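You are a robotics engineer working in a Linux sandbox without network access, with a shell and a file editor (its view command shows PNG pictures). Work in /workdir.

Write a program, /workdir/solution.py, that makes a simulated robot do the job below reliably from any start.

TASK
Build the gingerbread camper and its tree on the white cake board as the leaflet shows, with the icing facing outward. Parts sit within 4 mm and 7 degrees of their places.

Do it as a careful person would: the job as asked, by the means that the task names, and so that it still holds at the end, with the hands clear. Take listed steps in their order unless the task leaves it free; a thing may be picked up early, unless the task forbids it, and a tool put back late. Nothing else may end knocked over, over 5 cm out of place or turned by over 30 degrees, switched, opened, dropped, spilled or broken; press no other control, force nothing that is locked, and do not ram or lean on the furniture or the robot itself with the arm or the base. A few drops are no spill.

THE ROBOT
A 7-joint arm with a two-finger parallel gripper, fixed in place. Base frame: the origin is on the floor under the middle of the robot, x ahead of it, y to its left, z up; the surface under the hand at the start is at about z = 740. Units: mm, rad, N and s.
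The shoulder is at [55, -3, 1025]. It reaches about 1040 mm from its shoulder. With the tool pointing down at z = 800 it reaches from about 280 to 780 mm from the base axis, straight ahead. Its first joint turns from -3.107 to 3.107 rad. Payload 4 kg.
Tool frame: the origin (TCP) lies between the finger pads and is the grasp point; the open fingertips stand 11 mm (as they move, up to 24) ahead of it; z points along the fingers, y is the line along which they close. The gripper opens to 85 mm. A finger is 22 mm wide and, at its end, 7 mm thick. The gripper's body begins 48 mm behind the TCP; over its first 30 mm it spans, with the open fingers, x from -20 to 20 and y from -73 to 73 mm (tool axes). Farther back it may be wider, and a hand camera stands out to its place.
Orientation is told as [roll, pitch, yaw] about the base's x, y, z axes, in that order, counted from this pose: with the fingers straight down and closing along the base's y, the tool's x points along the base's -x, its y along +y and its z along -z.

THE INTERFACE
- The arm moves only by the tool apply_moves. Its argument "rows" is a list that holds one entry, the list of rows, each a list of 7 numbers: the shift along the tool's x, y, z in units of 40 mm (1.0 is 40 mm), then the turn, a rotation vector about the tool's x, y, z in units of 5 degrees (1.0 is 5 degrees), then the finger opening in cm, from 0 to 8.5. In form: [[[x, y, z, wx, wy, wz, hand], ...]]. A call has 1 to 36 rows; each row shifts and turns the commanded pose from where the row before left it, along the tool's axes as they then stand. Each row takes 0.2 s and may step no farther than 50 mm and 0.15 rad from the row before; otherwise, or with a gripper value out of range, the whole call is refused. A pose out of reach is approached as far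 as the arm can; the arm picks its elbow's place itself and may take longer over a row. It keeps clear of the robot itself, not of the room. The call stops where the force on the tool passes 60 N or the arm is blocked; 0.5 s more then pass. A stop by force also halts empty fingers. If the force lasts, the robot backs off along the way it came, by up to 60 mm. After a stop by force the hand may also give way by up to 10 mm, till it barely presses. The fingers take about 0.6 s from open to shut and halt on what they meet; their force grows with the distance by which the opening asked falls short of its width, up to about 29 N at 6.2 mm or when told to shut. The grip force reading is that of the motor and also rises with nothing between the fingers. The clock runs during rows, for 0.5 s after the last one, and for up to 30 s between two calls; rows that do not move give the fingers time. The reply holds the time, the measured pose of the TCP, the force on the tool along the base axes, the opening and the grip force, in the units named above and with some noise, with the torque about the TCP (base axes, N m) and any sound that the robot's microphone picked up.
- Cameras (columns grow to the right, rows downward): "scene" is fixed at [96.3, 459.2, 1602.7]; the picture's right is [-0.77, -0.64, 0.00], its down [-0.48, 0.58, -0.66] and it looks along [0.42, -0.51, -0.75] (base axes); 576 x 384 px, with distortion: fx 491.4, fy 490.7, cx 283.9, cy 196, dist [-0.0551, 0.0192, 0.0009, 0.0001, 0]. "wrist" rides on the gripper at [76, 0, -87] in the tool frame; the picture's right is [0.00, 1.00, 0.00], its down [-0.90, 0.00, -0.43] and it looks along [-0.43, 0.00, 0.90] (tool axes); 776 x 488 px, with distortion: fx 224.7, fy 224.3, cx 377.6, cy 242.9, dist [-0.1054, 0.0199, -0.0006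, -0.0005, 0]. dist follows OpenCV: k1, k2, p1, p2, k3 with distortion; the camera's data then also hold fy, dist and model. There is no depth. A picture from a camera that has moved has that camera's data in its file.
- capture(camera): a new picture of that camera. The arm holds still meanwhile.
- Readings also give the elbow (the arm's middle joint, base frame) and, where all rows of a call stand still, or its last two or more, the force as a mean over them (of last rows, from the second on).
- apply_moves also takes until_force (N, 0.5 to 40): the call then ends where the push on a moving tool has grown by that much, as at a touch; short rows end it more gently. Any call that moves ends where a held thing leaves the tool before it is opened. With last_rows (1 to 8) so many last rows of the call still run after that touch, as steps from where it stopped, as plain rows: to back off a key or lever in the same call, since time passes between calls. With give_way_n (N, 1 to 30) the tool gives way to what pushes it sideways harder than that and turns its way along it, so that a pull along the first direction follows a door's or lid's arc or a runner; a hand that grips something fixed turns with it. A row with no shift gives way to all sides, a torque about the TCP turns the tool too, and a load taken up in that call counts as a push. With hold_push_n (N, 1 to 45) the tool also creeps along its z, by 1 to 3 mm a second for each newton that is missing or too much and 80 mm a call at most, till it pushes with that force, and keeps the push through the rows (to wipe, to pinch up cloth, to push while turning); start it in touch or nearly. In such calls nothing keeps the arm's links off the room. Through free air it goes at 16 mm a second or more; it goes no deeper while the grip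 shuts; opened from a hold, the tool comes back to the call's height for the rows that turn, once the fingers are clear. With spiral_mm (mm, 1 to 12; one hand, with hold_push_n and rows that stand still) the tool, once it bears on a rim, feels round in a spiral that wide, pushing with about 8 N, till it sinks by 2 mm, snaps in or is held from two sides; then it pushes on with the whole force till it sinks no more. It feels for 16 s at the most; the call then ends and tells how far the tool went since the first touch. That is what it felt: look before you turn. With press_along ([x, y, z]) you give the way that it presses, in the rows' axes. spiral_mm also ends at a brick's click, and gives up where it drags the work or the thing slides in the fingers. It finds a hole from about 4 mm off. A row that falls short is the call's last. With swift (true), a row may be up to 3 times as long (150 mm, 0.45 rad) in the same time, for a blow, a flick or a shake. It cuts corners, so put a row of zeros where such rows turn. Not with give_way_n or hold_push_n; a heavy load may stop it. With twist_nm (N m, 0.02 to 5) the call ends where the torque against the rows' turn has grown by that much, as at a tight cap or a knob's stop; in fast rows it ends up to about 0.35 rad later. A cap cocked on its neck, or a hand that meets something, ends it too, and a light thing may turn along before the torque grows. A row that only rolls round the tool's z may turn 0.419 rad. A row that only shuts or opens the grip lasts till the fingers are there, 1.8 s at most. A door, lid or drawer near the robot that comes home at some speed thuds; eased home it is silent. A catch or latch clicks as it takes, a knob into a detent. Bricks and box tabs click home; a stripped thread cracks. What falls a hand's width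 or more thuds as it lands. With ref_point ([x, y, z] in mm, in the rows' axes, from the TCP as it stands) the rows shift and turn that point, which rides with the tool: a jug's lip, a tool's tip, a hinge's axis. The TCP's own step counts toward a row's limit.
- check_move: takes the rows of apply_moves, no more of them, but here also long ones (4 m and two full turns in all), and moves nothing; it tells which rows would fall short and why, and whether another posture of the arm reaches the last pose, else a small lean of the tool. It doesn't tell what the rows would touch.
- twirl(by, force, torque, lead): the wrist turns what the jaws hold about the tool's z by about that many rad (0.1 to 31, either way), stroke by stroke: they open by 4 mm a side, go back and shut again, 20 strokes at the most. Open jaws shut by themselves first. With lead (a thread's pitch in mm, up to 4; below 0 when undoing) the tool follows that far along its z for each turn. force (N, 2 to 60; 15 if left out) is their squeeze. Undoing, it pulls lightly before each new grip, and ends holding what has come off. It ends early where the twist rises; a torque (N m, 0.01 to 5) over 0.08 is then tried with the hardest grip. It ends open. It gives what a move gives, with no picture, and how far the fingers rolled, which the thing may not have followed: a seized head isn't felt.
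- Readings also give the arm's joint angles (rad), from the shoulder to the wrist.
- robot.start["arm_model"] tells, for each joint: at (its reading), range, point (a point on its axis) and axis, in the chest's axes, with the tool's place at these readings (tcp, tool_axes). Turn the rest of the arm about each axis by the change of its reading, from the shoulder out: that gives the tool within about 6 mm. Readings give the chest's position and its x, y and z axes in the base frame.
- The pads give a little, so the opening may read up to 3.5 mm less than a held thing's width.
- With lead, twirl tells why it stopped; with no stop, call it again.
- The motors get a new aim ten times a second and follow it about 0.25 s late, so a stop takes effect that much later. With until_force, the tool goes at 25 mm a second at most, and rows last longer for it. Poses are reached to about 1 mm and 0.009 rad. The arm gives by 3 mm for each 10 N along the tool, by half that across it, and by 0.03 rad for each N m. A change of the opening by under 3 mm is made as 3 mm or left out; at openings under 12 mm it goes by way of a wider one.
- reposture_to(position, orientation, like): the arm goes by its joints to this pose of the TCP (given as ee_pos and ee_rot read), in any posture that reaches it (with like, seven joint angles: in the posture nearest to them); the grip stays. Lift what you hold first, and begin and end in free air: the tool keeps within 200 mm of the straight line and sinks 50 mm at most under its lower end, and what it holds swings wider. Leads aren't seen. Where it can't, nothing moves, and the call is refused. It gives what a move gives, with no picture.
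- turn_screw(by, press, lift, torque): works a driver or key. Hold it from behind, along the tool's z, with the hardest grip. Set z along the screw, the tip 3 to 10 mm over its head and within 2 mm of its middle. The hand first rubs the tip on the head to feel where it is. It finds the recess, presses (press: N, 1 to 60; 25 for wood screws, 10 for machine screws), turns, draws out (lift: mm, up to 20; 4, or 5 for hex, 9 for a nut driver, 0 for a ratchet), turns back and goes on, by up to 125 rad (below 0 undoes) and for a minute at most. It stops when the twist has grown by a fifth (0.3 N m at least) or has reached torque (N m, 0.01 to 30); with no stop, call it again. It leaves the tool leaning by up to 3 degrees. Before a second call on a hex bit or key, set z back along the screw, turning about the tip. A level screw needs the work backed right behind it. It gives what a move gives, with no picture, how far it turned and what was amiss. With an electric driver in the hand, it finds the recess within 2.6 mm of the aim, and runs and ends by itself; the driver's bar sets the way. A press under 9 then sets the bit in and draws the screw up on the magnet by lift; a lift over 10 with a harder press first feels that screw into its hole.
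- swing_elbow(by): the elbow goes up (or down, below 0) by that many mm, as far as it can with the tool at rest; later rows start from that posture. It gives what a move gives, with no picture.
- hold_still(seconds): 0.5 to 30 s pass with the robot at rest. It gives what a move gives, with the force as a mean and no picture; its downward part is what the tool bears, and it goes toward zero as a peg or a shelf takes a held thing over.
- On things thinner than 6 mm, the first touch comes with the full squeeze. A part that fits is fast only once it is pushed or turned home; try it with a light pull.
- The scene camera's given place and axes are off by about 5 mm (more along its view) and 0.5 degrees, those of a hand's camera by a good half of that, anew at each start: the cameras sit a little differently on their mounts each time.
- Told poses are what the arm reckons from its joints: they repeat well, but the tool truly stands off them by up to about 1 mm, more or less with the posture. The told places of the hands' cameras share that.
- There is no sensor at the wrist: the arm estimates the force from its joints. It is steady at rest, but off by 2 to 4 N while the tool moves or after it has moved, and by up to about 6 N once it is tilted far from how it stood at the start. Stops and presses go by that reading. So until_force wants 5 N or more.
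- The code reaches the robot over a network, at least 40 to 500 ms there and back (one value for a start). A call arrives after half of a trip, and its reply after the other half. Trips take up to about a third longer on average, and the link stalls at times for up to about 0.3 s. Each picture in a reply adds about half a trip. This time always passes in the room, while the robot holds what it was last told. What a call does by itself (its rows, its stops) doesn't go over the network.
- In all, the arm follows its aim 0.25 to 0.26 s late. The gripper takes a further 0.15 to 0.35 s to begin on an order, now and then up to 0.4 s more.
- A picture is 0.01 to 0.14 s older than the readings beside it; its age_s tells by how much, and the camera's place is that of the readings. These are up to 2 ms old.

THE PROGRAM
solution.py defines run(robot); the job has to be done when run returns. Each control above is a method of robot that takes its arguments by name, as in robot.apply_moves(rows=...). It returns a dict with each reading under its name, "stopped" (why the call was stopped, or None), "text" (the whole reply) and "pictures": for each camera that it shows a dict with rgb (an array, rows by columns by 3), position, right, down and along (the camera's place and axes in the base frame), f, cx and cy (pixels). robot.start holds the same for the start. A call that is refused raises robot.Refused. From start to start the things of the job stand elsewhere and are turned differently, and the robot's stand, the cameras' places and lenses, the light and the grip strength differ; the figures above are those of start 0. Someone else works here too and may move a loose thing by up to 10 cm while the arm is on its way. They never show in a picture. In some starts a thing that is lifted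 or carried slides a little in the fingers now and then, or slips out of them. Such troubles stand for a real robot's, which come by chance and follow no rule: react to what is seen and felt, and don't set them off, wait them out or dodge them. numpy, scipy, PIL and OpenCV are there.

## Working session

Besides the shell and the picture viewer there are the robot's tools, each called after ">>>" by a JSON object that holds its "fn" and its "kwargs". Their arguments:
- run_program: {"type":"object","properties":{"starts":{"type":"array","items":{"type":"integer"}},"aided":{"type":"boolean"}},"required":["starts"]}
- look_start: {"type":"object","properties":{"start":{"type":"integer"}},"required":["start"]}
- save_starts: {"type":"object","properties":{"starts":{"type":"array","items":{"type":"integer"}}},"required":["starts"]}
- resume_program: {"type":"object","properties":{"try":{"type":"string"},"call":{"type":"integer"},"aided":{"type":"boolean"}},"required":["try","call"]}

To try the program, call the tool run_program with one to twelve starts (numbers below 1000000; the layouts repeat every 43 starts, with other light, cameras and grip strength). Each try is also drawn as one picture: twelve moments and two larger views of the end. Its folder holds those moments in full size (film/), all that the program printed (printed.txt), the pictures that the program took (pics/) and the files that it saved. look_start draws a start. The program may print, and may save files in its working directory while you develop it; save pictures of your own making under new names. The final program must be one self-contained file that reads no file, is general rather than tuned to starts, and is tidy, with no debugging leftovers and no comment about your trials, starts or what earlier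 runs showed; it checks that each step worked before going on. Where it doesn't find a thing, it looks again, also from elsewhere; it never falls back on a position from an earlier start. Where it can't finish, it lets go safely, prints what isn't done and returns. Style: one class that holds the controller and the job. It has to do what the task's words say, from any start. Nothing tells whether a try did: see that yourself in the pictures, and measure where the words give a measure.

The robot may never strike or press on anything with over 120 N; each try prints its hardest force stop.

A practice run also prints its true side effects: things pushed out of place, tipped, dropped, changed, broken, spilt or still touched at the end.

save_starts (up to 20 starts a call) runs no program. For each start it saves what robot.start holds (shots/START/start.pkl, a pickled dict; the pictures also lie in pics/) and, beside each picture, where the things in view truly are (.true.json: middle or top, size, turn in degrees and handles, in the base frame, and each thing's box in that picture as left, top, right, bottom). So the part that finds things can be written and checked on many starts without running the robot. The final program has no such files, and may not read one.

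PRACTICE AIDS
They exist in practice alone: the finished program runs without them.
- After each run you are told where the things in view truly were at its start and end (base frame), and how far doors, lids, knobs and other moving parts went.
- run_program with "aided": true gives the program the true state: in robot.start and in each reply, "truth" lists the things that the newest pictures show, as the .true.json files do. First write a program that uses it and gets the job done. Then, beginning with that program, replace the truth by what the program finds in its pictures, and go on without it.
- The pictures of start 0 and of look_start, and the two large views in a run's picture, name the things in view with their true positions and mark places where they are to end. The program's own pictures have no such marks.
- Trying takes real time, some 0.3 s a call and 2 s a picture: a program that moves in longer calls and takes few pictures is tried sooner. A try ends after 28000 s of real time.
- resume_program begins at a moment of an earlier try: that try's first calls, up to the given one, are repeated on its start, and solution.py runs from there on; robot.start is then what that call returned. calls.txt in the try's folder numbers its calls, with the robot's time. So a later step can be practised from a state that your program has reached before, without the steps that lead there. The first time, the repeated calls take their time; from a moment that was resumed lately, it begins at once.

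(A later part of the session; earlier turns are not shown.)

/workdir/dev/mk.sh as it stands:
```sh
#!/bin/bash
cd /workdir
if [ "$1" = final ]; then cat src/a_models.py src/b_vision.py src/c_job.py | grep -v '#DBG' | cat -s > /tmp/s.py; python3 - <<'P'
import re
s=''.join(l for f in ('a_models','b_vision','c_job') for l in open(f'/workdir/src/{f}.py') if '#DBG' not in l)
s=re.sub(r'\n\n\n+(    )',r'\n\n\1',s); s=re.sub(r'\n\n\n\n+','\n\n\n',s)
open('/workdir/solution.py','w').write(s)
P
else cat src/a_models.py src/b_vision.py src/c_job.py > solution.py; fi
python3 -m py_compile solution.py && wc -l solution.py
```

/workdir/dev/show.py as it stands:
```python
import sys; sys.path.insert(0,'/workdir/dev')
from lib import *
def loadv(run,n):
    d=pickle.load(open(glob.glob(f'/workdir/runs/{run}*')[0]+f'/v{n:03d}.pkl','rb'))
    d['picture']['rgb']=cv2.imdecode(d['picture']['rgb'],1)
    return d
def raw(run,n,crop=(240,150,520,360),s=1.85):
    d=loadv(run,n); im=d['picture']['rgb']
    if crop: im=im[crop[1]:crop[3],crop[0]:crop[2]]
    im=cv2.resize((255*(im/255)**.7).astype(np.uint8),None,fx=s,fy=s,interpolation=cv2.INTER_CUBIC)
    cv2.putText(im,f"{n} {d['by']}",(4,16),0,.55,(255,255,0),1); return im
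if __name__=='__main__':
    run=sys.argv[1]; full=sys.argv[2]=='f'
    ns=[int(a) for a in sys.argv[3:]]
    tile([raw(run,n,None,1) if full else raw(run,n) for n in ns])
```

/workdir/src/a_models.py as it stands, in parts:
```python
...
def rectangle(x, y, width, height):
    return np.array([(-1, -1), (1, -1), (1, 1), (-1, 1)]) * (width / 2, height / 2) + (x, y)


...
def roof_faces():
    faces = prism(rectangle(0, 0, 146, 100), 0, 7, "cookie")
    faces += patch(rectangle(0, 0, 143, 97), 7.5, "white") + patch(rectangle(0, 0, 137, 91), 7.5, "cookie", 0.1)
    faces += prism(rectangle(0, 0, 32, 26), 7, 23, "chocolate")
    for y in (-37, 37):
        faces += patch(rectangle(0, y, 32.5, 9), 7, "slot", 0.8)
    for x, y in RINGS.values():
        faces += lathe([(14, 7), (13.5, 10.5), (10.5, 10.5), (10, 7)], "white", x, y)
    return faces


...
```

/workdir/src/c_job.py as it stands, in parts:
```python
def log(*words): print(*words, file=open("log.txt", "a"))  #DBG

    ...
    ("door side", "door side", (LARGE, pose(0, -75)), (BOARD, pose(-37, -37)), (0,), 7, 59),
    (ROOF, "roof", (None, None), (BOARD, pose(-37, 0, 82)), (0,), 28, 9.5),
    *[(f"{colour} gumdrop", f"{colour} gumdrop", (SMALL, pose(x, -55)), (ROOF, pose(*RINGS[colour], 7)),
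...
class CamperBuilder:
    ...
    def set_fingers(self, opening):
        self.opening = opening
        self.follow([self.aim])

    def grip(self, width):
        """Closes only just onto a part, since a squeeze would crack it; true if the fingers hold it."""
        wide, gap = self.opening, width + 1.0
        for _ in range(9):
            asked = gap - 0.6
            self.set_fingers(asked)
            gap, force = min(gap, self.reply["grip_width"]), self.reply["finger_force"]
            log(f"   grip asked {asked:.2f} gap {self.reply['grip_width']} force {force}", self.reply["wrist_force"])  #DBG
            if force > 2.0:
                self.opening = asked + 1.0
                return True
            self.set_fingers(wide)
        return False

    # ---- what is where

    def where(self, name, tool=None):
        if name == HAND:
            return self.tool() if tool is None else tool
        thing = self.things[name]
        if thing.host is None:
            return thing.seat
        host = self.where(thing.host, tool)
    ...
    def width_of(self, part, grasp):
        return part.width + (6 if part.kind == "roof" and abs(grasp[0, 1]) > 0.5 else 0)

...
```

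>>> {"fn": "run_program", "kwargs": {"starts": [0,2,3,4], "aided": true}}

```text
start 0: the program crashed; ended at 461 s after 292 calls; force stops 0; side effects: gb drop yellow is still touched; picture: runs/016_start0/film.png
truly, at the start (base frame, mm): slotted cake board middle [482.0, -109.0, 751.0], turned -18.0 degrees; door side cookie middle [454.0, 194.0, 801.0], turned -72.0 degrees; window side cookie middle [525.0, 218.0, 801.0], turned 108.0 degrees; end wall cookie middle [581.0, 287.0, 793.0], turned -72.0 degrees; chocolate wheel cookie middle [365.0, -360.0, 771.0], turned -93.0 degrees; end wall cookie middle [611.0, 196.0, 793.0], turned -72.0 degrees; chocolate wheel cookie middle [360.0, -452.0, 771.0], turned -93.0 degrees; roof cookie middle [569.0, -335.0, 751.0], turned 179.0 degrees; red gumdrop middle [314.0, -458.0, 772.0], turned -93.0 degrees; green gumdrop middle [321.0, -349.0, 772.0], turned -93.0 degrees; yellow gumdrop middle [318.0, -404.0, 772.0], turned -93.0 degrees; forked tree cookie middle [420.0, -364.0, 792.0], turned -93.0 degrees; pointed tree cookie middle [415.0, -456.0, 796.0], turned -93.0 degrees; small cookie holder middle [373.0, -407.0, 751.0], turned -93.0 degrees
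truly, at the end (base frame, mm): slotted cake board middle [482.0, -109.0, 751.0], turned -18.0 degrees; door side cookie middle [436.0, -133.0, 801.0], turned -18.0 degrees; window side cookie middle [459.0, -63.0, 801.0], turned 162.0 degrees; end wall cookie middle [506.0, -118.0, 793.0], turned 72.0 degrees; chocolate wheel cookie middle [365.0, -360.0, 771.0], turned -94.0 degrees; end wall cookie middle [388.0, -79.0, 793.0], turned -108.0 degrees; chocolate wheel cookie middle [360.0, -453.0, 771.0], turned -94.0 degrees; roof cookie middle [569.0, -335.0, 751.0], turned 179.0 degrees; red gumdrop middle [314.0, -458.0, 772.0], turned -93.0 degrees; green gumdrop middle [321.0, -349.0, 772.0], turned -93.0 degrees; yellow gumdrop middle [-96.0, -542.0, 1052.0], turned -39.0 degrees; forked tree cookie middle [420.0, -364.0, 792.0], turned -93.0 degrees; pointed tree cookie middle [415.0, -456.0, 796.0], turned -93.0 degrees
Traceback (most recent call last):
  File "solution.py", line 944, in run
    CamperBuilder(robot).build()
    ~~~~~~~~~~~~~~~~~~~~~~~~~~^^
  File "solution.py", line 938, in build
    self.install(part)
    ~~~~~~~~~~~~^^^^^^
  File "solution.py", line 924, in install
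    self.place(part, host, goals[choice])
    ~~~~~~~~~~^^^^^^^^^^^^^^^^^^^^^^^^^^^
  File "solution.py", line 898, in place
    self.find(ground, self.where(ground)[:2, 3])
    ~~~~~~~~~^^^^^^^^^^^^^^^^^^^^^^^^^^^^^^^^^^^
  File "solution.py", line 791, in find
    raise RuntimeError(f"the {name} was not found")
RuntimeError: the cake board was not found

start 2: the program crashed; ended at 521 s after 328 calls; force stops 0; side effects: gb drop yellow is still touched; picture: runs/016_start2/film.png
truly, at the start (base frame, mm): slotted cake board middle [521.0, -448.0, 751.0], turned -143.0 degrees; door side cookie middle [608.0, -79.0, 801.0], turned -140.0 degrees; window side cookie middle [656.0, -137.0, 801.0], turned 40.0 degrees; end wall cookie middle [742.0, -163.0, 793.0], turned -140.0 degrees; chocolate wheel cookie middle [277.0, -545.0, 771.0], turned -127.0 degrees; end wall cookie middle [668.0, -225.0, 793.0], turned -140.0 degrees; chocolate wheel cookie middle [221.0, -619.0, 771.0], turned -127.0 degrees; roof cookie middle [375.0, -306.0, 751.0], turned -174.0 degrees; red gumdrop middle [180.0, -599.0, 772.0], turned -127.0 degrees; green gumdrop middle [246.0, -511.0, 772.0], turned -127.0 degrees; yellow gumdrop middle [213.0, -555.0, 772.0], turned -127.0 degrees; forked tree cookie middle [321.0, -578.0, 792.0], turned -127.0 degrees; pointed tree cookie middle [265.0, -652.0, 796.0], turned -127.0 degrees; small cookie holder middle [257.0, -588.0, 751.0], turned -127.0 degrees
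truly, at the end (base frame, mm): slotted cake board middle [521.0, -448.0, 751.0], turned -143.0 degrees; door side cookie middle [528.0, -396.0, 801.0], turned -143.0 degrees; window side cookie middle [573.0, -455.0, 801.0], turned 37.0 degrees; end wall cookie middle [500.0, -463.0, 793.0], turned -53.0 degrees; chocolate wheel cookie middle [276.0, -546.0, 771.0], turned -127.0 degrees; end wall cookie middle [599.0, -389.0, 793.0], turned 127.0 degrees; chocolate wheel cookie middle [221.0, -619.0, 771.0], turned -127.0 degrees; roof cookie middle [375.0, -306.0, 751.0], turned -174.0 degrees; red gumdrop middle [180.0, -599.0, 772.0], turned -127.0 degrees; green gumdrop middle [246.0, -511.0, 772.0], turned -127.0 degrees; yellow gumdrop middle [-96.0, -543.0, 1051.0], turned -71.0 degrees; forked tree cookie middle [321.0, -578.0, 792.0], turned -127.0 degrees; pointed tree cookie middle [265.0, -652.0, 796.0], turned -127.0 degrees
Traceback (most recent call last):
  File "solution.py", line 944, in run
    CamperBuilder(robot).build()
    ~~~~~~~~~~~~~~~~~~~~~~~~~~^^
  File "solution.py", line 938, in build
    self.install(part)
    ~~~~~~~~~~~~^^^^^^
  File "solution.py", line 924, in install
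    self.place(part, host, goals[choice])
    ~~~~~~~~~~^^^^^^^^^^^^^^^^^^^^^^^^^^^
  File "solution.py", line 898, in place
    self.find(ground, self.where(ground)[:2, 3])
    ~~~~~~~~~^^^^^^^^^^^^^^^^^^^^^^^^^^^^^^^^^^^
  File "solution.py", line 791, in find
    raise RuntimeError(f"the {name} was not found")
RuntimeError: the cake board was not found

start 3: the program crashed; ended at 577 s after 302 calls; force stops 0; side effects: gb drop yellow is still touched; picture: runs/016_start3/film.png
truly, at the start (base frame, mm): slotted cake board middle [350.0, -362.0, 751.0], turned -25.0 degrees; door side cookie middle [519.0, -175.0, 801.0], turned -134.0 degrees; window side cookie middle [573.0, -227.0, 801.0], turned 46.0 degrees; end wall cookie middle [660.0, -245.0, 793.0], turned -134.0 degrees; chocolate wheel cookie middle [67.0, -507.0, 771.0], turned -129.0 degrees; end wall cookie middle [593.0, -314.0, 793.0], turned -134.0 degrees; chocolate wheel cookie middle [9.0, -578.0, 771.0], turned -129.0 degrees; roof cookie middle [227.0, -627.0, 751.0], turned -166.0 degrees; red gumdrop middle [-32.0, -557.0, 772.0], turned -129.0 degrees; green gumdrop middle [37.0, -472.0, 772.0], turned -129.0 degrees; yellow gumdrop middle [3.0, -514.0, 772.0], turned -129.0 degrees; forked tree cookie middle [109.0, -541.0, 792.0], turned -129.0 degrees; pointed tree cookie middle [52.0, -613.0, 796.0], turned -129.0 degrees; small cookie holder middle [46.0, -549.0, 751.0], turned -129.0 degrees
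truly, at the end (base frame, mm): slotted cake board middle [350.0, -362.0, 751.0], turned -25.0 degrees; door side cookie middle [300.0, -379.0, 801.0], turned -25.0 degrees; window side cookie middle [332.0, -313.0, 801.0], turned 155.0 degrees; end wall cookie middle [373.0, -373.0, 793.0], turned 65.0 degrees; chocolate wheel cookie middle [66.0, -507.0, 771.0], turned -129.0 degrees; end wall cookie middle [261.0, -320.0, 793.0], turned -115.0 degrees; chocolate wheel cookie middle [9.0, -579.0, 771.0], turned -129.0 degrees; roof cookie middle [227.0, -627.0, 751.0], turned -166.0 degrees; red gumdrop middle [-32.0, -557.0, 772.0], turned -129.0 degrees; green gumdrop middle [37.0, -471.0, 772.0], turned -129.0 degrees; yellow gumdrop middle [-97.0, -540.0, 1052.0], turned -40.0 degrees; forked tree cookie middle [109.0, -541.0, 792.0], turned -129.0 degrees; pointed tree cookie middle [52.0, -613.0, 796.0], turned -129.0 degrees; small cookie holder middle [46.0, -549.0, 751.0], turned -129.0 degrees
Traceback (most recent call last):
  File "solution.py", line 944, in run
    CamperBuilder(robot).build()
    ~~~~~~~~~~~~~~~~~~~~~~~~~~^^
  File "solution.py", line 938, in build
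    self.install(part)
    ~~~~~~~~~~~~^^^^^^
  File "solution.py", line 924, in install
    self.place(part, host, goals[choice])
    ~~~~~~~~~~^^^^^^^^^^^^^^^^^^^^^^^^^^^
  File "solution.py", line 898, in place
    self.find(ground, self.where(ground)[:2, 3])
    ~~~~~~~~~^^^^^^^^^^^^^^^^^^^^^^^^^^^^^^^^^^^
  File "solution.py", line 791, in find
    raise RuntimeError(f"the {name} was not found")
RuntimeError: the cake board was not found

start 4: the program ran to its end; ended at 604 s after 421 calls; force stops 0; side effects: none; picture: runs/016_start4/film.png
truly, at the start (base frame, mm): slotted cake board middle [500.0, -84.0, 751.0], turned -82.0 degrees; door side cookie middle [430.0, 212.0, 801.0], turned -77.0 degrees; window side cookie middle [503.0, 229.0, 801.0], turned 103.0 degrees; end wall cookie middle [565.0, 293.0, 793.0], turned -77.0 degrees; chocolate wheel cookie middle [360.0, -340.0, 771.0], turned -86.0 degrees; end wall cookie middle [587.0, 199.0, 793.0], turned -77.0 degrees; chocolate wheel cookie middle [367.0, -432.0, 771.0], turned -86.0 degrees; roof cookie middle [563.0, -352.0, 751.0], turned 2.0 degrees; red gumdrop middle [323.0, -445.0, 772.0], turned -86.0 degrees; green gumdrop middle [315.0, -335.0, 772.0], turned -86.0 degrees; yellow gumdrop middle [319.0, -390.0, 772.0], turned -86.0 degrees; forked tree cookie middle [415.0, -336.0, 792.0], turned -86.0 degrees; pointed tree cookie middle [422.0, -428.0, 796.0], turned -86.0 degrees; leaflet middle [793.0, -2.0, 873.0], turned -90.0 degrees; large cookie holder middle [503.0, 229.0, 751.0], turned -77.0 degrees
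truly, at the end (base frame, mm): slotted cake board middle [500.0, -84.0, 751.0], turned -82.0 degrees; door side cookie middle [458.0, -53.0, 801.0], turned -82.0 degrees; window side cookie middle [531.0, -43.0, 801.0], turned 98.0 degrees; end wall cookie middle [503.0, -109.0, 793.0], turned 8.0 degrees; chocolate wheel cookie middle [360.0, -340.0, 771.0], turned -86.0 degrees; chocolate wheel cookie middle [367.0, -432.0, 771.0], turned -86.0 degrees; roof cookie middle [494.0, -47.0, 855.0], turned -82.0 degrees; red gumdrop middle [486.0, 2.0, 861.0], turned -21.0 degrees; green gumdrop middle [480.0, -100.0, 861.0], turned -51.0 degrees; yellow gumdrop middle [524.0, -93.0, 861.0], turned -51.0 degrees; forked tree cookie middle [513.0, -176.0, 792.0], turned -82.0 degrees; pointed tree cookie middle [422.0, -428.0, 796.0], turned -86.0 degrees; small cookie holder middle [374.0, -385.0, 751.0], turned -86.0 degrees; leaflet middle [793.0, -2.0, 873.0], turned -90.0 degrees; large cookie holder middle [503.0, 229.0, 751.0], turned -77.0 degrees
```

```bash
cd /workdir; for s in 0 4; do grep -v " fit " runs/016_start$s/log.txt | sed -n '9,200p' | cut -c1-120 | awk '/STEP (first|second|roof|pointed)/{p=1} /STEP (rear|yellow)/{p=0} p' ; done
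```

```text
STEP first wheel 56.1
   plan first wheel: cost 0.4 heading 90 pitch 0 lean 0 goal 1 stretch -257 -344
   grip asked 44.40 gap 44.2 force 0.1 [0.5, -0.8, -1.5]
   grip asked 43.60 gap 44.2 force 0.1 [0.5, -0.8, -1.5]
   grip asked 43.60 gap 44.2 force 0.0 [0.5, -0.8, -1.4]
   grip asked 43.60 gap 44.2 force 0.1 [0.6, -0.8, -1.5]
   grip asked 43.60 gap 44.2 force 0.0 [0.5, -0.7, -1.4]
   grip asked 43.60 gap 44.2 force 0.1 [0.6, -0.8, -1.5]
   grip asked 43.60 gap 44.2 force 0.1 [0.5, -0.8, -1.5]
   grip asked 43.60 gap 44.2 force 0.0 [0.5, -0.8, -1.5]
   grip asked 43.60 gap 44.2 force 0.1 [0.5, -0.8, -1.5]
   closed 57.9 0.1 [0.5, -0.8, -1.5] [-0.23 -0.46  0.39 -0.   -0.11 -0.07]
   lifted 57.9 0.0 [0.2, -0.1, 0.2]
   seated [ 0.08 -0.19  0.61] [0.0, -0.7, -0.4] 57.9
STEP second wheel 106.7
   plan second wheel: cost 0.5 heading 90 pitch 0 lean 0 goal 1 stretch -188 -351
   grip asked 44.40 gap 44.5 force 0.0 [0.0, -1.0, -1.3]
   grip asked 43.90 gap 44.5 force 0.1 [-0.2, -1.0, -1.3]
   grip asked 43.90 gap 44.5 force 0.1 [-0.1, -1.0, -1.3]
   grip asked 43.90 gap 44.5 force 0.1 [-0.1, -1.0, -1.2]
   grip asked 43.90 gap 44.5 force 0.0 [-0.1, -1.0, -1.3]
   grip asked 43.90 gap 44.5 force 0.1 [-0.1, -1.1, -1.2]
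   grip asked 43.90 gap 44.5 force 0.0 [0.0, -1.0, -1.2]
   grip asked 43.90 gap 44.5 force 0.1 [-0.1, -1.1, -1.3]
   grip asked 43.90 gap 44.5 force 0.0 [-0.1, -1.1, -1.2]
   closed 58.2 0.1 [-0.1, -1.1, -1.2] [-0.04  0.64 -0.41  0.23  0.    0.12]
   lifted 58.2 0.0 [-0.6, -0.1, -1.2]
   seated [-0.13  0.01 -0.39] [0.3, -0.1, 0.5] 58.2
STEP roof 330.6
   plan roof: cost 1.5 heading 90 pitch 0 lean 0 goal 0 stretch -123 -305
   grip asked 34.40 gap 34.9 force 0.1 [-0.3, -0.4, -1.0]
   grip asked 34.30 gap 34.9 force 0.0 [-0.4, -0.5, -0.9]
   grip asked 34.30 gap 34.9 force 0.1 [-0.4, -0.4, -1.0]
   grip asked 34.30 gap 34.9 force 0.1 [-0.3, -0.4, -1.0]
   grip asked 34.30 gap 34.9 force 0.0 [-0.3, -0.4, -1.0]
   grip asked 34.30 gap 34.9 force 0.2 [-0.3, -0.4, -1.0]
   grip asked 34.30 gap 34.9 force 0.0 [-0.3, -0.3, -0.9]
   grip asked 34.30 gap 34.9 force 0.1 [-0.2, -0.4, -1.0]
   grip asked 34.30 gap 34.9 force 0.0 [-0.2, -0.3, -1.0]
   closed 48.0 0.0 [-0.2, -0.3, -1.0] [-1.09  0.18  0.19 -0.   -0.11 -0.06]
   lifted 48.0 0.0 [1.1, -0.7, -1.0]
   seated [-0.16 -1.21  0.21] [-0.2, 0.1, -0.2] 48.0
STEP first wheel 55.2
   plan first wheel: cost 0.2 heading 90 pitch 0 lean 0 goal 1 stretch -277 -247
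   grip asked 44.40 gap 44.5 force 0.1 [-0.3, -0.5, 0.0]
   grip asked 43.90 gap 44.5 force 0.1 [-0.3, -0.6, 0.1]
   grip asked 43.90 gap 44.5 force 0.0 [-0.3, -0.6, 0.0]
   grip asked 43.90 gap 44.5 force 0.0 [-0.3, -0.7, 0.2]
   grip asked 43.90 gap 44.5 force 0.1 [-0.3, -0.5, 0.2]
   grip asked 43.90 gap 44.5 force 0.0 [-0.4, -0.5, 0.1]
   grip asked 43.90 gap 44.5 force 0.0 [-0.3, -0.5, 0.2]
   grip asked 43.90 gap 44.5 force 0.1 [-0.4, -0.6, 0.2]
   grip asked 43.90 gap 44.5 force 0.0 [-0.4, -0.6, 0.1]
   closed 58.3 0.1 [-0.4, -0.6, 0.2] [ 0.61 -0.58  0.19 -0.12  0.23  0.24]
   lifted 58.3 0.0 [-0.2, -0.1, -1.7]
   seated [-0.17 -0.5   0.21] [-0.9, -0.6, -1.1] 58.3
STEP second wheel 111.3
   plan second wheel: cost 0.3 heading 90 pitch 0 lean 0 goal 0 stretch -201 -349
   grip asked 44.40 gap 44.5 force 0.0 [-0.2, -0.6, -1.0]
   grip asked 43.90 gap 44.5 force 0.0 [-0.2, -0.6, -1.0]
   grip asked 43.90 gap 44.5 force 0.0 [-0.2, -0.6, -0.9]
   grip asked 43.90 gap 44.5 force 0.0 [-0.1, -0.6, -1.0]
   grip asked 43.90 gap 44.5 force 0.1 [-0.2, -0.6, -0.9]
   grip asked 43.90 gap 44.5 force 0.1 [-0.2, -0.6, -0.8]
   grip asked 43.90 gap 44.5 force 0.1 [-0.3, -0.6, -0.9]
   grip asked 43.90 gap 44.5 force 0.0 [-0.2, -0.7, -0.9]
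   grip asked 43.90 gap 44.5 force 0.0 [-0.2, -0.7, -0.9]
   closed 58.3 0.1 [-0.3, -0.7, -0.9] [-0.07  0.33  0.09  0.   -0.34  0.18]
   lifted 58.3 0.1 [-0.7, 0.8, -2.3]
   seated [0.23 0.24 0.01] [-0.5, -0.5, 0.0] 58.3
STEP roof 342.9
   plan roof: cost 0.4 heading 0 pitch 0 lean 0 goal 0 stretch -119 -270
   grip asked 28.40 gap 28.9 force 0.0 [-0.9, -1.1, -0.3]
   grip asked 28.30 gap 27.9 force 0.1 [-0.9, -1.0, -0.3]
   grip asked 27.30 gap 26.8 force 0.1 [-0.8, -1.1, -0.4]
   grip asked 26.20 gap 26.0 force 0.5 [-0.8, -1.1, -0.5]
   grip asked 25.40 gap 26.0 force 2.2 [-0.8, -1.1, -0.4]
   closed 26.0 2.2 [-0.8, -1.1, -0.4] [ 0.   -0.14 -0.01 -0.11 -0.29  0.04]
   lifted 26.0 1.7 [0.8, -1.2, -3.3]
   seated [-0.47  1.14  0.71] [-0.8, -2.0, -1.6] 26.0
STEP pointed tree 540.0
   plan pointed tree: cost 0.2 heading 0 pitch 0 lean 0 goal 0 stretch -160 -229
   grip asked 7.40 gap 8.0 force 0.1 [0.9, -1.0, -0.4]
   grip asked 7.40 gap 8.0 force 0.0 [1.0, -0.9, -0.4]
   grip asked 7.40 gap 8.0 force 0.0 [0.9, -0.9, -0.4]
   grip asked 7.40 gap 7.6 force 0.2 [1.0, -0.9, -0.4]
   grip asked 7.00 gap 7.6 force 0.1 [0.9, -0.9, -0.5]
   grip asked 7.00 gap 7.6 force 0.1 [1.0, -0.9, -0.5]
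   grip asked 7.00 gap 7.2 force 0.1 [0.8, -0.9, -0.6]
   grip asked 6.60 gap 6.8 force 0.8 [0.9, -1.0, -0.5]
   grip asked 6.20 gap 6.8 force 1.6 [0.9, -0.9, -0.5]
   closed 20.7 0.1 [0.9, -1.0, -0.6] [-0.36  0.12 -0.03  0.11  0.    0.15]
   lifted 20.7 0.0 [1.0, -0.5, -2.8]
   seated [-0.21  0.08  0.33] [-0.2, -1.0, -0.6] 20.7
```

```bash
cd /workdir; cp solution.py tmp/keep.py; grep -n capture runs/016_start0/calls.txt | sed -n '9,12p;51,54p'; sed -n '23,32p' runs/016_start0/calls.txt; awk '$2>330 && $2<350' runs/016_start0/calls.txt;  awk '$2>342 && $2<362' runs/016_start4/calls.txt; cat > solution.py <<'E'
import numpy as np
def run(robot):
    def go(op, n=1, dz=0):
        r = robot.apply_moves(rows=[[[0,0,dz/40/n,0,0,0,op/10]]*n])
        return r
    rng=np.random.default_rng(0)
    W=44 if robot.start['grip_width']>50 else 34 if robot.start['grip_width']>45 else 26
    for d in (0.5,0.7,0.9,1.1,1.3,1.5,1.7,2.0,2.5):
        fs=[];ws=[]
        for k in range(12):
            go(W+(6,14)[k%2]+rng.uniform(-1,1),1)
            r=go(W-d,1); fs.append(r['finger_force']); ws.append(r['grip_width'])
            if 'crash' in r['text']: break
        print(W,d,'crash' in r['text'],sorted(set(ws)),sorted(fs[::2]),sorted(fs[1::2]))
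        if 'crash' in r['text']: break
E
```

```text
21:21 56.2 s capture
23:23 60.1 s capture
44:44 86.6 s capture
46:46 88.9 s capture
215:215 330.7 s capture
217:217 335.2 s capture
240:240 362.0 s capture
242:242 364.3 s capture
23 60.1 s capture
24 62.4 s apply_moves
25 64.0 s apply_moves
26 65.2 s apply_moves
27 66.6 s apply_moves
28 67.8 s apply_moves
29 69.0 s apply_moves
30 70.3 s apply_moves
31 71.5 s apply_moves
32 72.8 s apply_moves
214 330.6 s apply_moves
215 330.7 s capture
216 335.1 s apply_moves
217 335.2 s capture
218 336.9 s apply_moves
219 338.6 s apply_moves
220 339.4 s apply_moves
221 340.2 s apply_moves
222 341.5 s apply_moves
223 342.7 s apply_moves
224 343.8 s apply_moves
225 345.0 s apply_moves
226 346.3 s apply_moves
227 347.3 s apply_moves
228 348.5 s apply_moves
229 349.8 s apply_moves
228 342.9 s apply_moves
229 343.1 s capture
230 348.0 s apply_moves
231 348.2 s capture
232 350.0 s apply_moves
233 351.6 s apply_moves
234 352.5 s apply_moves
235 353.3 s apply_moves
236 354.2 s apply_moves
237 355.5 s apply_moves
238 356.8 s apply_moves
239 358.0 s apply_moves
240 359.4 s apply_moves
241 360.6 s apply_moves
242 361.9 s apply_moves
```

>>> {"fn": "resume_program", "kwargs": {"try": "016_start0", "call": 26}}

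```text
start 0: the program ran to its end; ended at 341 s after 216 calls; force stops 0; side effects: gb wheel0 broken; gb rack2 is still touched; picture: runs/017_start0/film.png
truly, at the start (base frame, mm): slotted cake board middle [482.0, -109.0, 751.0], turned -18.0 degrees; door side cookie middle [454.0, 194.0, 801.0], turned -72.0 degrees; window side cookie middle [525.0, 218.0, 801.0], turned 108.0 degrees; end wall cookie middle [581.0, 287.0, 793.0], turned -72.0 degrees; chocolate wheel cookie middle [365.0, -360.0, 771.0], turned -93.0 degrees; end wall cookie middle [611.0, 196.0, 793.0], turned -72.0 degrees; chocolate wheel cookie middle [360.0, -452.0, 771.0], turned -93.0 degrees; roof cookie middle [569.0, -335.0, 751.0], turned 179.0 degrees; red gumdrop middle [314.0, -458.0, 772.0], turned -93.0 degrees; green gumdrop middle [321.0, -349.0, 772.0], turned -93.0 degrees; yellow gumdrop middle [318.0, -404.0, 772.0], turned -93.0 degrees; forked tree cookie middle [420.0, -364.0, 792.0], turned -93.0 degrees; pointed tree cookie middle [415.0, -456.0, 796.0], turned -93.0 degrees; small cookie holder middle [373.0, -407.0, 751.0], turned -93.0 degrees
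truly, at the end (base frame, mm): slotted cake board middle [482.0, -109.0, 751.0], turned -18.0 degrees; door side cookie middle [454.0, 194.0, 801.0], turned -72.0 degrees; window side cookie middle [525.0, 218.0, 801.0], turned 108.0 degrees; end wall cookie middle [581.0, 287.0, 793.0], turned -72.0 degrees; chocolate wheel cookie middle [-8101.0, 1947.0, -60000.0], turned -94.0 degrees; end wall cookie middle [611.0, 196.0, 793.0], turned -72.0 degrees; chocolate wheel cookie middle [360.0, -452.0, 771.0], turned -93.0 degrees; roof cookie middle [569.0, -335.0, 751.0], turned 179.0 degrees; red gumdrop middle [314.0, -458.0, 772.0], turned -93.0 degrees; green gumdrop middle [321.0, -349.0, 772.0], turned -93.0 degrees; yellow gumdrop middle [318.0, -404.0, 772.0], turned -93.0 degrees; forked tree cookie middle [420.0, -364.0, 792.0], turned -93.0 degrees; pointed tree cookie middle [415.0, -456.0, 796.0], turned -93.0 degrees; small cookie holder middle [373.0, -407.0, 751.0], turned -93.0 degrees
26 0.5 False [25.3] [0.0, 0.0, 0.1, 0.1, 0.2, 0.2] [0.0, 0.0, 0.1, 0.1, 0.1, 0.1]
26 0.7 False [25.3] [0.1, 0.1, 0.1, 0.1, 0.1, 0.1] [0.0, 0.0, 0.0, 0.1, 0.1, 0.2]
26 0.9 False [24.3, 25.0, 25.3] [0.0, 0.1, 0.1, 0.1, 0.1, 0.1] [0.0, 0.0, 0.1, 0.1, 0.1, 0.2]
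26 1.1 False [25.0, 25.3] [0.0, 0.0, 0.0, 0.0, 0.1, 0.1] [0.0, 0.1, 0.1, 0.1, 0.1, 0.2]
26 1.3 False [24.3, 25.0, 25.3] [0.0, 0.0, 0.1, 0.1, 0.1, 0.4] [0.0, 0.0, 0.1, 0.2, 0.2, 0.4]
26 1.5 False [22.4, 24.3] [0.0, 0.0, 0.1, 0.1, 0.1, 0.2] [0.0, 0.0, 0.0, 0.0, 0.1, 0.1]
26 1.7 False [22.7, 24.0, 25.0] [0.0, 0.0, 0.1, 0.1, 0.1, 0.4] [0.0, 0.0, 0.1, 0.1, 0.1, 0.2]
26 2.0 False [23.7, 24.3] [0.0, 0.0, 0.2, 0.2, 0.2, 0.3] [0.0, 0.0, 0.1, 0.1, 0.1, 0.2]
26 2.5 False [22.7, 23.7, 24.0] [0.0, 0.1, 0.1, 0.1, 0.1, 0.2] [0.1, 0.1, 0.1, 0.2, 0.2, 0.2]
```

>>> {"fn": "resume_program", "kwargs": {"try": "016_start4", "call": 236}}

```text
start 4: the program ran to its end; ended at 625 s after 216 calls; force stops 0; side effects: none; picture: runs/018_start4/film.png
truly, at the start (base frame, mm): slotted cake board middle [500.0, -84.0, 751.0], turned -82.0 degrees; door side cookie middle [430.0, 212.0, 801.0], turned -77.0 degrees; window side cookie middle [503.0, 229.0, 801.0], turned 103.0 degrees; end wall cookie middle [565.0, 293.0, 793.0], turned -77.0 degrees; chocolate wheel cookie middle [360.0, -340.0, 771.0], turned -86.0 degrees; end wall cookie middle [587.0, 199.0, 793.0], turned -77.0 degrees; chocolate wheel cookie middle [367.0, -432.0, 771.0], turned -86.0 degrees; roof cookie middle [563.0, -352.0, 751.0], turned 2.0 degrees; red gumdrop middle [323.0, -445.0, 772.0], turned -86.0 degrees; green gumdrop middle [315.0, -335.0, 772.0], turned -86.0 degrees; yellow gumdrop middle [319.0, -390.0, 772.0], turned -86.0 degrees; forked tree cookie middle [415.0, -336.0, 792.0], turned -86.0 degrees; pointed tree cookie middle [422.0, -428.0, 796.0], turned -86.0 degrees; leaflet middle [793.0, -2.0, 873.0], turned -90.0 degrees; large cookie holder middle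 [503.0, 229.0, 751.0], turned -77.0 degrees
truly, at the end (base frame, mm): slotted cake board middle [500.0, -84.0, 751.0], turned -82.0 degrees; door side cookie middle [458.0, -53.0, 801.0], turned -82.0 degrees; window side cookie middle [531.0, -43.0, 801.0], turned 98.0 degrees; end wall cookie middle [503.0, -109.0, 793.0], turned 8.0 degrees; chocolate wheel cookie middle [360.0, -340.0, 771.0], turned -86.0 degrees; end wall cookie middle [485.0, 14.0, 793.0], turned -172.0 degrees; chocolate wheel cookie middle [367.0, -432.0, 771.0], turned -86.0 degrees; roof cookie middle [563.0, -352.0, 751.0], turned 2.0 degrees; red gumdrop middle [323.0, -445.0, 772.0], turned -86.0 degrees; green gumdrop middle [315.0, -335.0, 772.0], turned -86.0 degrees; yellow gumdrop middle [319.0, -390.0, 772.0], turned -86.0 degrees; forked tree cookie middle [415.0, -336.0, 792.0], turned -86.0 degrees; pointed tree cookie middle [422.0, -428.0, 796.0], turned -86.0 degrees; small cookie holder middle [374.0, -385.0, 751.0], turned -86.0 degrees; leaflet middle [793.0, -2.0, 873.0], turned -90.0 degrees
34 0.5 False [34.0] [0.0, 0.0, 0.1, 0.1, 0.1, 0.2] [0.0, 0.0, 0.0, 0.0, 0.0, 0.2]
34 0.7 False [33.6, 34.0] [0.0, 0.0, 0.0, 0.1, 0.1, 0.1] [0.0, 0.0, 0.0, 0.0, 0.1, 0.1]
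34 0.9 False [32.9] [0.0, 0.0, 0.1, 0.1, 0.1, 0.1] [0.0, 0.1, 0.1, 0.1, 0.1, 0.2]
34 1.1 False [32.9] [0.0, 0.0, 0.0, 0.0, 0.0, 0.1] [0.0, 0.0, 0.0, 0.0, 0.0, 0.1]
34 1.3 False [32.9] [0.0, 0.0, 0.0, 0.1, 0.1, 0.1] [0.0, 0.0, 0.1, 0.1, 0.2, 0.2]
34 1.5 False [32.9] [0.0, 0.0, 0.0, 0.1, 0.1, 0.1] [0.0, 0.0, 0.1, 0.1, 0.1, 0.1]
34 1.7 False [32.9] [0.0, 0.0, 0.0, 0.1, 0.1, 0.1] [0.0, 0.0, 0.0, 0.0, 0.0, 0.1]
34 2.0 False [31.5] [0.0, 0.0, 0.0, 0.1, 0.1, 0.1] [0.0, 0.0, 0.0, 0.0, 0.1, 0.2]
34 2.5 False [31.5] [0.0, 0.0, 0.0, 0.1, 0.1, 0.1] [0.0, 0.0, 0.0, 0.1, 0.1, 0.1]
```

```bash
cd /workdir; sed -i 's/W=44 if .*/W=44 if robot.start["t"]<100 else 26/; s/(6,14)\[k%2\]+rng.uniform(-1,1)/(6,14)[k%2]+rng.uniform(-1,1)/; s/range(12)/range(20)/' solution.py; grep -n "W=" solution.py
```

```text
7:    W=44 if robot.start["t"]<100 else 26
```

>>> {"fn": "resume_program", "kwargs": {"try": "016_start0", "call": 26}}

```text
start 0: the program ran to its end; ended at 517 s after 360 calls; force stops 0; side effects: gb wheel0 is still touched; picture: runs/019_start0/film.png
truly, at the start (base frame, mm): slotted cake board middle [482.0, -109.0, 751.0], turned -18.0 degrees; door side cookie middle [454.0, 194.0, 801.0], turned -72.0 degrees; window side cookie middle [525.0, 218.0, 801.0], turned 108.0 degrees; end wall cookie middle [581.0, 287.0, 793.0], turned -72.0 degrees; chocolate wheel cookie middle [365.0, -360.0, 771.0], turned -93.0 degrees; end wall cookie middle [611.0, 196.0, 793.0], turned -72.0 degrees; chocolate wheel cookie middle [360.0, -452.0, 771.0], turned -93.0 degrees; roof cookie middle [569.0, -335.0, 751.0], turned 179.0 degrees; red gumdrop middle [314.0, -458.0, 772.0], turned -93.0 degrees; green gumdrop middle [321.0, -349.0, 772.0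], turned -93.0 degrees; yellow gumdrop middle [318.0, -404.0, 772.0], turned -93.0 degrees; forked tree cookie middle [420.0, -364.0, 792.0], turned -93.0 degrees; pointed tree cookie middle [415.0, -456.0, 796.0], turned -93.0 degrees; small cookie holder middle [373.0, -407.0, 751.0], turned -93.0 degrees
truly, at the end (base frame, mm): slotted cake board middle [482.0, -109.0, 751.0], turned -18.0 degrees; door side cookie middle [454.0, 194.0, 801.0], turned -72.0 degrees; window side cookie middle [525.0, 218.0, 801.0], turned 108.0 degrees; end wall cookie middle [581.0, 287.0, 793.0], turned -72.0 degrees; chocolate wheel cookie middle [366.0, -360.0, 771.0], turned -94.0 degrees; end wall cookie middle [611.0, 196.0, 793.0], turned -72.0 degrees; chocolate wheel cookie middle [360.0, -452.0, 771.0], turned -93.0 degrees; roof cookie middle [569.0, -335.0, 751.0], turned 179.0 degrees; red gumdrop middle [314.0, -458.0, 772.0], turned -93.0 degrees; green gumdrop middle [321.0, -349.0, 772.0], turned -93.0 degrees; yellow gumdrop middle [318.0, -404.0, 772.0], turned -93.0 degrees; forked tree cookie middle [420.0, -364.0, 792.0], turned -93.0 degrees; pointed tree cookie middle [415.0, -456.0, 796.0], turned -93.0 degrees; small cookie holder middle [373.0, -407.0, 751.0], turned -93.0 degrees
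44 0.5 False [44.2] [0.0, 0.0, 0.1, 0.1, 0.1, 0.1, 0.1, 0.1, 0.4, 1.4] [0.0, 0.0, 0.0, 0.0, 0.0, 0.1, 0.1, 0.1, 0.1, 0.1]
44 0.7 False [44.2] [0.3, 0.3, 0.4, 0.4, 0.5, 1.9, 2.0, 2.1, 2.3, 2.5] [0.0, 0.0, 0.0, 0.0, 0.1, 0.1, 0.3, 0.4, 0.4, 0.6]
44 0.9 False [44.2] [1.7, 1.9, 2.0, 2.2, 2.2, 2.2, 2.5, 2.5, 2.5, 2.9] [0.0, 0.3, 0.4, 0.5, 0.6, 0.6, 0.8, 0.9, 1.0, 1.0]
44 1.1 False [44.2] [2.3, 2.3, 2.6, 2.6, 2.7, 2.7, 2.9, 3.0, 3.3, 3.5] [2.6, 2.7, 2.7, 2.7, 2.7, 2.7, 2.8, 3.0, 3.1, 3.2]
44 1.3 False [44.2] [2.1, 2.4, 2.6, 2.7, 2.8, 2.9, 3.0, 3.0, 3.1, 3.4] [2.4, 2.4, 2.7, 2.7, 2.9, 2.9, 2.9, 2.9, 2.9, 3.0]
44 1.5 False [44.2] [2.6, 2.6, 2.6, 2.7, 2.7, 2.8, 2.8, 2.8, 3.0, 3.5] [2.4, 2.4, 2.6, 2.8, 2.8, 2.9, 3.0, 3.0, 3.0, 3.5]
44 1.7 False [44.2] [3.4, 3.4, 3.7, 3.9, 3.9, 10.7, 11.1, 11.3, 11.4, 11.6] [3.2, 3.3, 3.4, 3.5, 3.7, 3.8, 3.8, 4.0, 4.0, 4.0]
44 2.0 False [44.2] [5.7, 7.2, 7.4, 7.5, 7.8, 7.9, 7.9, 10.7, 11.1, 11.1] [3.9, 4.0, 4.0, 4.2, 5.6, 5.7, 7.1, 7.4, 8.2, 10.9]
44 2.5 False [44.2] [5.2, 5.5, 5.5, 5.5, 5.7, 5.7, 5.7, 5.8, 5.9, 5.9] [5.4, 5.4, 5.4, 5.7, 5.8, 5.8, 5.8, 5.8, 5.8, 5.9]
```

>>> {"fn": "resume_program", "kwargs": {"try": "016_start4", "call": 236}}

```text
start 4: the program ran to its end; ended at 823 s after 360 calls; force stops 0; side effects: gb roof is still touched; picture: runs/020_start4/film.png
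truly, at the start (base frame, mm): slotted cake board middle [500.0, -84.0, 751.0], turned -82.0 degrees; door side cookie middle [430.0, 212.0, 801.0], turned -77.0 degrees; window side cookie middle [503.0, 229.0, 801.0], turned 103.0 degrees; end wall cookie middle [565.0, 293.0, 793.0], turned -77.0 degrees; chocolate wheel cookie middle [360.0, -340.0, 771.0], turned -86.0 degrees; end wall cookie middle [587.0, 199.0, 793.0], turned -77.0 degrees; chocolate wheel cookie middle [367.0, -432.0, 771.0], turned -86.0 degrees; roof cookie middle [563.0, -352.0, 751.0], turned 2.0 degrees; red gumdrop middle [323.0, -445.0, 772.0], turned -86.0 degrees; green gumdrop middle [315.0, -335.0, 772.0], turned -86.0 degrees; yellow gumdrop middle [319.0, -390.0, 772.0], turned -86.0 degrees; forked tree cookie middle [415.0, -336.0, 792.0], turned -86.0 degrees; pointed tree cookie middle [422.0, -428.0, 796.0], turned -86.0 degrees; leaflet middle [793.0, -2.0, 873.0], turned -90.0 degrees; large cookie holder middle [503.0, 229.0, 751.0], turned -77.0 degrees
truly, at the end (base frame, mm): slotted cake board middle [500.0, -84.0, 751.0], turned -82.0 degrees; door side cookie middle [458.0, -53.0, 801.0], turned -82.0 degrees; window side cookie middle [531.0, -43.0, 801.0], turned 98.0 degrees; end wall cookie middle [503.0, -109.0, 793.0], turned 8.0 degrees; chocolate wheel cookie middle [360.0, -340.0, 771.0], turned -86.0 degrees; end wall cookie middle [485.0, 14.0, 793.0], turned -172.0 degrees; chocolate wheel cookie middle [367.0, -432.0, 771.0], turned -86.0 degrees; roof cookie middle [562.0, -353.0, 751.0], turned 2.0 degrees; red gumdrop middle [323.0, -445.0, 772.0], turned -86.0 degrees; green gumdrop middle [315.0, -335.0, 772.0], turned -86.0 degrees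; yellow gumdrop middle [319.0, -390.0, 772.0], turned -86.0 degrees; forked tree cookie middle [415.0, -336.0, 792.0], turned -86.0 degrees; pointed tree cookie middle [422.0, -428.0, 796.0], turned -86.0 degrees; small cookie holder middle [374.0, -385.0, 751.0], turned -86.0 degrees; leaflet middle [793.0, -2.0, 873.0], turned -90.0 degrees
26 0.5 False [26.0] [0.0, 0.1, 0.1, 0.1, 0.2, 0.2, 0.3, 0.5, 1.9, 2.0] [0.0, 0.0, 0.0, 0.0, 0.0, 0.1, 0.6, 1.8, 2.2, 2.2]
26 0.7 False [26.0] [0.3, 0.5, 0.7, 1.5, 1.6, 1.7, 1.9, 2.0, 2.1, 2.1] [0.2, 0.2, 0.3, 1.8, 1.8, 1.9, 1.9, 2.3, 2.4, 2.4]
26 0.9 False [26.0] [1.6, 1.7, 1.9, 2.0, 2.0, 2.2, 2.6, 2.7, 2.7, 2.9] [2.0, 2.0, 2.0, 2.1, 2.2, 2.2, 2.3, 2.3, 2.4, 2.5]
26 1.1 False [26.0] [1.8, 1.8, 2.1, 2.2, 2.2, 2.4, 2.4, 2.4, 2.5, 2.5] [2.0, 2.1, 2.2, 2.3, 2.3, 2.3, 2.4, 2.4, 2.5, 2.6]
26 1.3 False [26.0] [1.7, 1.9, 2.1, 2.1, 2.2, 2.2, 2.3, 2.3, 2.4, 2.4] [2.0, 2.1, 2.1, 2.1, 2.3, 2.3, 2.3, 2.4, 2.5, 2.5]
26 1.5 False [26.0] [4.5, 4.6, 4.6, 4.7, 4.9, 5.0, 5.2, 9.1, 9.5, 9.6] [2.1, 2.3, 2.4, 2.6, 2.7, 2.7, 2.7, 2.9, 2.9, 3.0]
26 1.7 False [26.0] [3.1, 3.3, 4.4, 4.6, 4.6, 4.7, 4.7, 5.1, 5.2, 5.3] [4.3, 4.5, 4.5, 4.8, 4.8, 5.1, 5.2, 9.2, 9.5, 9.6]
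26 2.0 False [26.0] [4.2, 4.2, 4.2, 4.5, 4.5, 4.7, 4.7, 4.8, 4.9, 5.1] [4.0, 4.2, 4.3, 4.3, 4.4, 4.7, 4.7, 4.9, 4.9, 5.3]
26 2.5 False [26.0] [4.1, 4.3, 4.4, 4.4, 4.5, 4.5, 4.9, 4.9, 4.9, 4.9] [4.3, 4.5, 4.6, 4.7, 4.7, 4.7, 4.8, 4.9, 5.1, 5.3]
```

```bash
cd /workdir; for s in 0 2 3 4; do echo start $s; python3 dev/tl.py 016_start$s;  python3 dev/tl.py 016_start$s v | grep -E "wall|side|tree" | awk '{print $1,$2,$3,$(NF-6),$(NF-5),$(NF-4),$(NF-3),$(NF-2),$NF}' | tr '\n' ';' | cut -c1-1500; echo; done; grep -hE "HEARD|stopped|lag" runs/016_start*/log.txt | cut -c1-200
```

```text
start 0
25 182.2 pick inhand [ 0.2 -0.2 36.6] 0];26 184.5 pick [ 1.1 -0.3 36. ] 0];27 190.2 place inhand [ 0.7 0.4 36.1] 0];28 191.6 place inhand [ 0.1 -0.4 36.1] 0];29 199.8 place inhand [ 0.5 0.2 36.1] 0];32 223.3 pick inhand [ 1.1 -0.2 35.8] 1];33 225.8 pick inhand [ 1. -0.2 35.4] 0];34 235.8 place inhand [ 0.9 -0.8 35.3] 0];35 237.2 place inhand [ 0.6 0.6 35.6] 1];36 243.2 place inhand [ 0.3 0.8 35.3] 1];39 264.5 pick side inhand [-0.5 0.1 43.8] 0];40 266.8 pick side inhand [-0.3 0.2 43.4] 0];41 273.0 place side inhand [-0.9 -0.6 43.7] 0];42 275.0 place side inhand [-1.2 -0.1 43.8] 0];43 281.8 place side inhand [-0.4 -0.8 43.8] 1];46 311.3 pick inhand [ 0.1 0.4 43.9] 0];47 313.6 pick inhand [ 0.2 0.2 44.1] 0];48 320.6 place inhand [ 0.1 0.2 43.9] 0];49 322.5 place co inhand [-0.6 0.4 43.4] 0];50 326.7 place co inhand [-0.1 -0.5 43.9] 0];

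start 2
25 195.4 pick inhand [ 1.1 -0. 35.7] 1];26 198.0 pick inhand [ 1. -0.2 34.7] 1];27 204.0 place inhand [ 0.5 -0.4 35.2] 0];28 205.7 place inhand [ 0.7 0.5 36.8] 1];29 212.9 place inhand [ 1.4 -0.6 35.9] 1];32 242.9 pick coo inhand [-0.8 0.4 35.8] 1];33 245.4 pick coo inhand [-0.6 0.1 36.2] 0];34 253.4 place coo inhand [-0.7 -0.3 36.4] 1];35 255.1 place coo inhand [-1.3 -0.1 36.4] 1];36 264.3 place inhand [-0. -0.2 35. ] 1];39 292.5 pick side inhand [-0. 0.2 44.3] 0];40 295.1 pick inhand [ 1.1 -0. 43.5] 0];41 300.5 place inhand [ 0.1 -0.5 46.2] 0];42 302.6 place inhand [ 0.5 -0.1 44.6] 0];43 312.0 place inhand [ 0.2 0.1 44.1] 1];46 348.3 pick inhand [ 1.1 0.2 44.5] 1];47 350.9 pick inhand [ 0.5 0.2 44.3] 1];48 356.3 place inhand [ 0.5 0.2 43.8] 0];49 358.5 place inhand [ 1.1 0.3 43.8] 0];50 367.8 place inhand [ 0.2 0.3 44.2] 0];

start 3
25 212.2 pick inhand [ 0. -0.6 35.9] 1];26 215.3 pick [ 0.2 -0.6 36. ] 0];27 221.6 place inhand [ 0.5 -0.1 36.1] 0];28 223.7 place [ 0.7 -0.3 35. ] 0];29 233.6 place inhand [ 0.7 -0.7 36.1] 0];32 265.4 pick inhand [ 0. 0.2 35.6] 0];33 268.7 pick coo inhand [-0.3 0.6 35.2] 0];34 277.2 place inhand [ 0.7 -0.3 35.3] 1];35 279.4 place inhand [ 0.5 -0.5 34.9] 1];36 288.1 place inhand [ 0.8 -0.8 35.6] 0];39 317.0 pick side inhand [-0.5 -0.6 43.4] 0];40 320.3 pick side inhand [-0.5 -0.2 43.2] 0];41 328.4 place side inhand [-0.3 0.3 42.3] 0];42 331.1 place side inhand [-0.4 0.7 43.6] 0];43 342.0 place side inhand [-0.6 0.7 43.9] 1];46 378.9 pick inhand [-0.4 -0.7 44. ] 0];47 382.0 pick co inhand [-0.1 -0.4 43.6] 0];48 390.6 place co inhand [-0.6 -0.1 43.6] 0];49 393.2 place co inhand [-0.7 1. 43.7] 0];50 404.1 place co inhand [-0.1 0.3 43.6] 1];

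start 4
25 185.2 pick coo inhand [-0.4 -0. 36.1] 0];26 187.8 pick inhand [ 0.2 -0.2 36.1] 0];27 193.6 place coo inhand [-0.2 0.7 36.1] 0];28 195.0 place inhand [ 0. 0.5 35.6] 0];29 203.7 place inhand [-0.2 0.1 36. ] 0];32 229.7 pick inhand [ 0.3 -0.1 35.4] 0];33 232.2 pick inhand [ 0.6 -0.2 35.1] 0];34 240.4 place inhand [ 0.2 -0.2 35.1] 0];35 241.9 place coo inhand [-0.1 0.1 34.6] 0];36 250.6 place inhand [ 0.5 0.5 35.3] 0];39 277.5 pick side inhand [-0.2 0.1 44.2] 0];40 280.1 pick side inhand [-0. 0.5 43.2] 0];41 284.7 place side inhand [-0.2 -0.5 43.2] 0];42 286.7 place side inhand [-0.2 -0.3 43.6] 0];43 295.5 place inhand [-0.3 0.1 44. ] 0];46 324.5 pick co inhand [-0.8 0.3 43.6] 0];47 327.1 pick co inhand [-0.7 0.5 43.8] 0];48 331.9 place co inhand [-0.6 0.3 42.6] 0];49 333.8 place inhand [ 0.1 -0.2 43.5] 0];50 338.8 place inhand [-0.5 0.7 43. ] 1];81 519.9 pick inhand [ 0.1 -0.4 35.8] 1];82 522.3 pick inhand [ 0.6 -0.3 36.1] 1];83 526.7 place inhand [ 0.2 -0.5 35.7] 1];84 528.2 place tree inhand [-0.3 -0.7 36.5] 1];85 536.0 place inhand [ 0.3 0.3 35.8] 0];88 572.9 pick [ 0.5 -0.5 51. ] 0];89 575.4 pick inhand [ 0.4 0.4 69.8] 0];92 597.0 place inhand [ 1.2 0.3 68.3] 0];

   lag [-1.  -2.1  0.9  0.1  0.3  0.1] [] [-1.604, 0.892, -0.684, 0.929, 0.513, 1.463, 1.4]
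   lag [-0.2 -0.5 -2.7  0.3  0.2 -0.2] [] [-0.62, 0.888, 0.098, 1.194, -0.091, 1.058, -0.195]
   lag [ 1.   3.1  4.3  0.4  0.1 -0.1] [] [-1.758, 0.651, -0.024, 0.862, 0.014, 1.637, 1.672]
   lag [ 0.3  1.5  2.   0.2  0.3 -0.1] [] [-1.855, 0.642, 0.003, 0.869, -0.007, 1.635, 1.684]
   lag [-0.7 -2.7 -0.9  0.1  0.1  0.2] [] [-1.747, 0.637, -0.072, 1.26, 0.044, 1.248, 1.648]
   lag [-2.1 -1.4  1.8  0.3  0.   0.3] [] [-1.677, 0.634, 0.173, 0.887, -0.101, 1.634, 1.738]
```

```bash
cd /workdir; python3 - <<'E'
p='src/c_job.py'; s=open(p).read()
s=s.replace('(0,), 28, 9.5)','(0,), 26, 9.5)').replace('(6 if part.kind == "roof"','(8 if part.kind == "roof"')
a=s.index('        wide, gap = self.opening'); b=s.index('    # ---- what is where')
s=s[:a]+'''        wide = self.opening
        asked = width - (0.75 if width < 12 else 2.2 if 20 < width < 40 else 1.1)
        for extra in (0.0, 0.1, 0.15, 0.15):
            self.set_fingers(asked - extra)
            log(f"   grip asked {asked - extra:.2f} gap {self.reply['grip_width']} force {self.reply['finger_force']}", self.reply["wrist_force"])  #DBG
            if self.reply["finger_force"] > 1.5:
                self.opening = asked + 1.0
                return True
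            self.set_fingers(wide)
        return False

'''+s[b:]
open(p,'w').write(s)
p='src/a_models.py'; s=open(p).read()
s=s.replace('rectangle(0, 0, 32, 26), 7','rectangle(0, 0, 34, 26), 7')
open(p,'w').write(s)
E
dev/mk.sh
```

```text
943 solution.py
```

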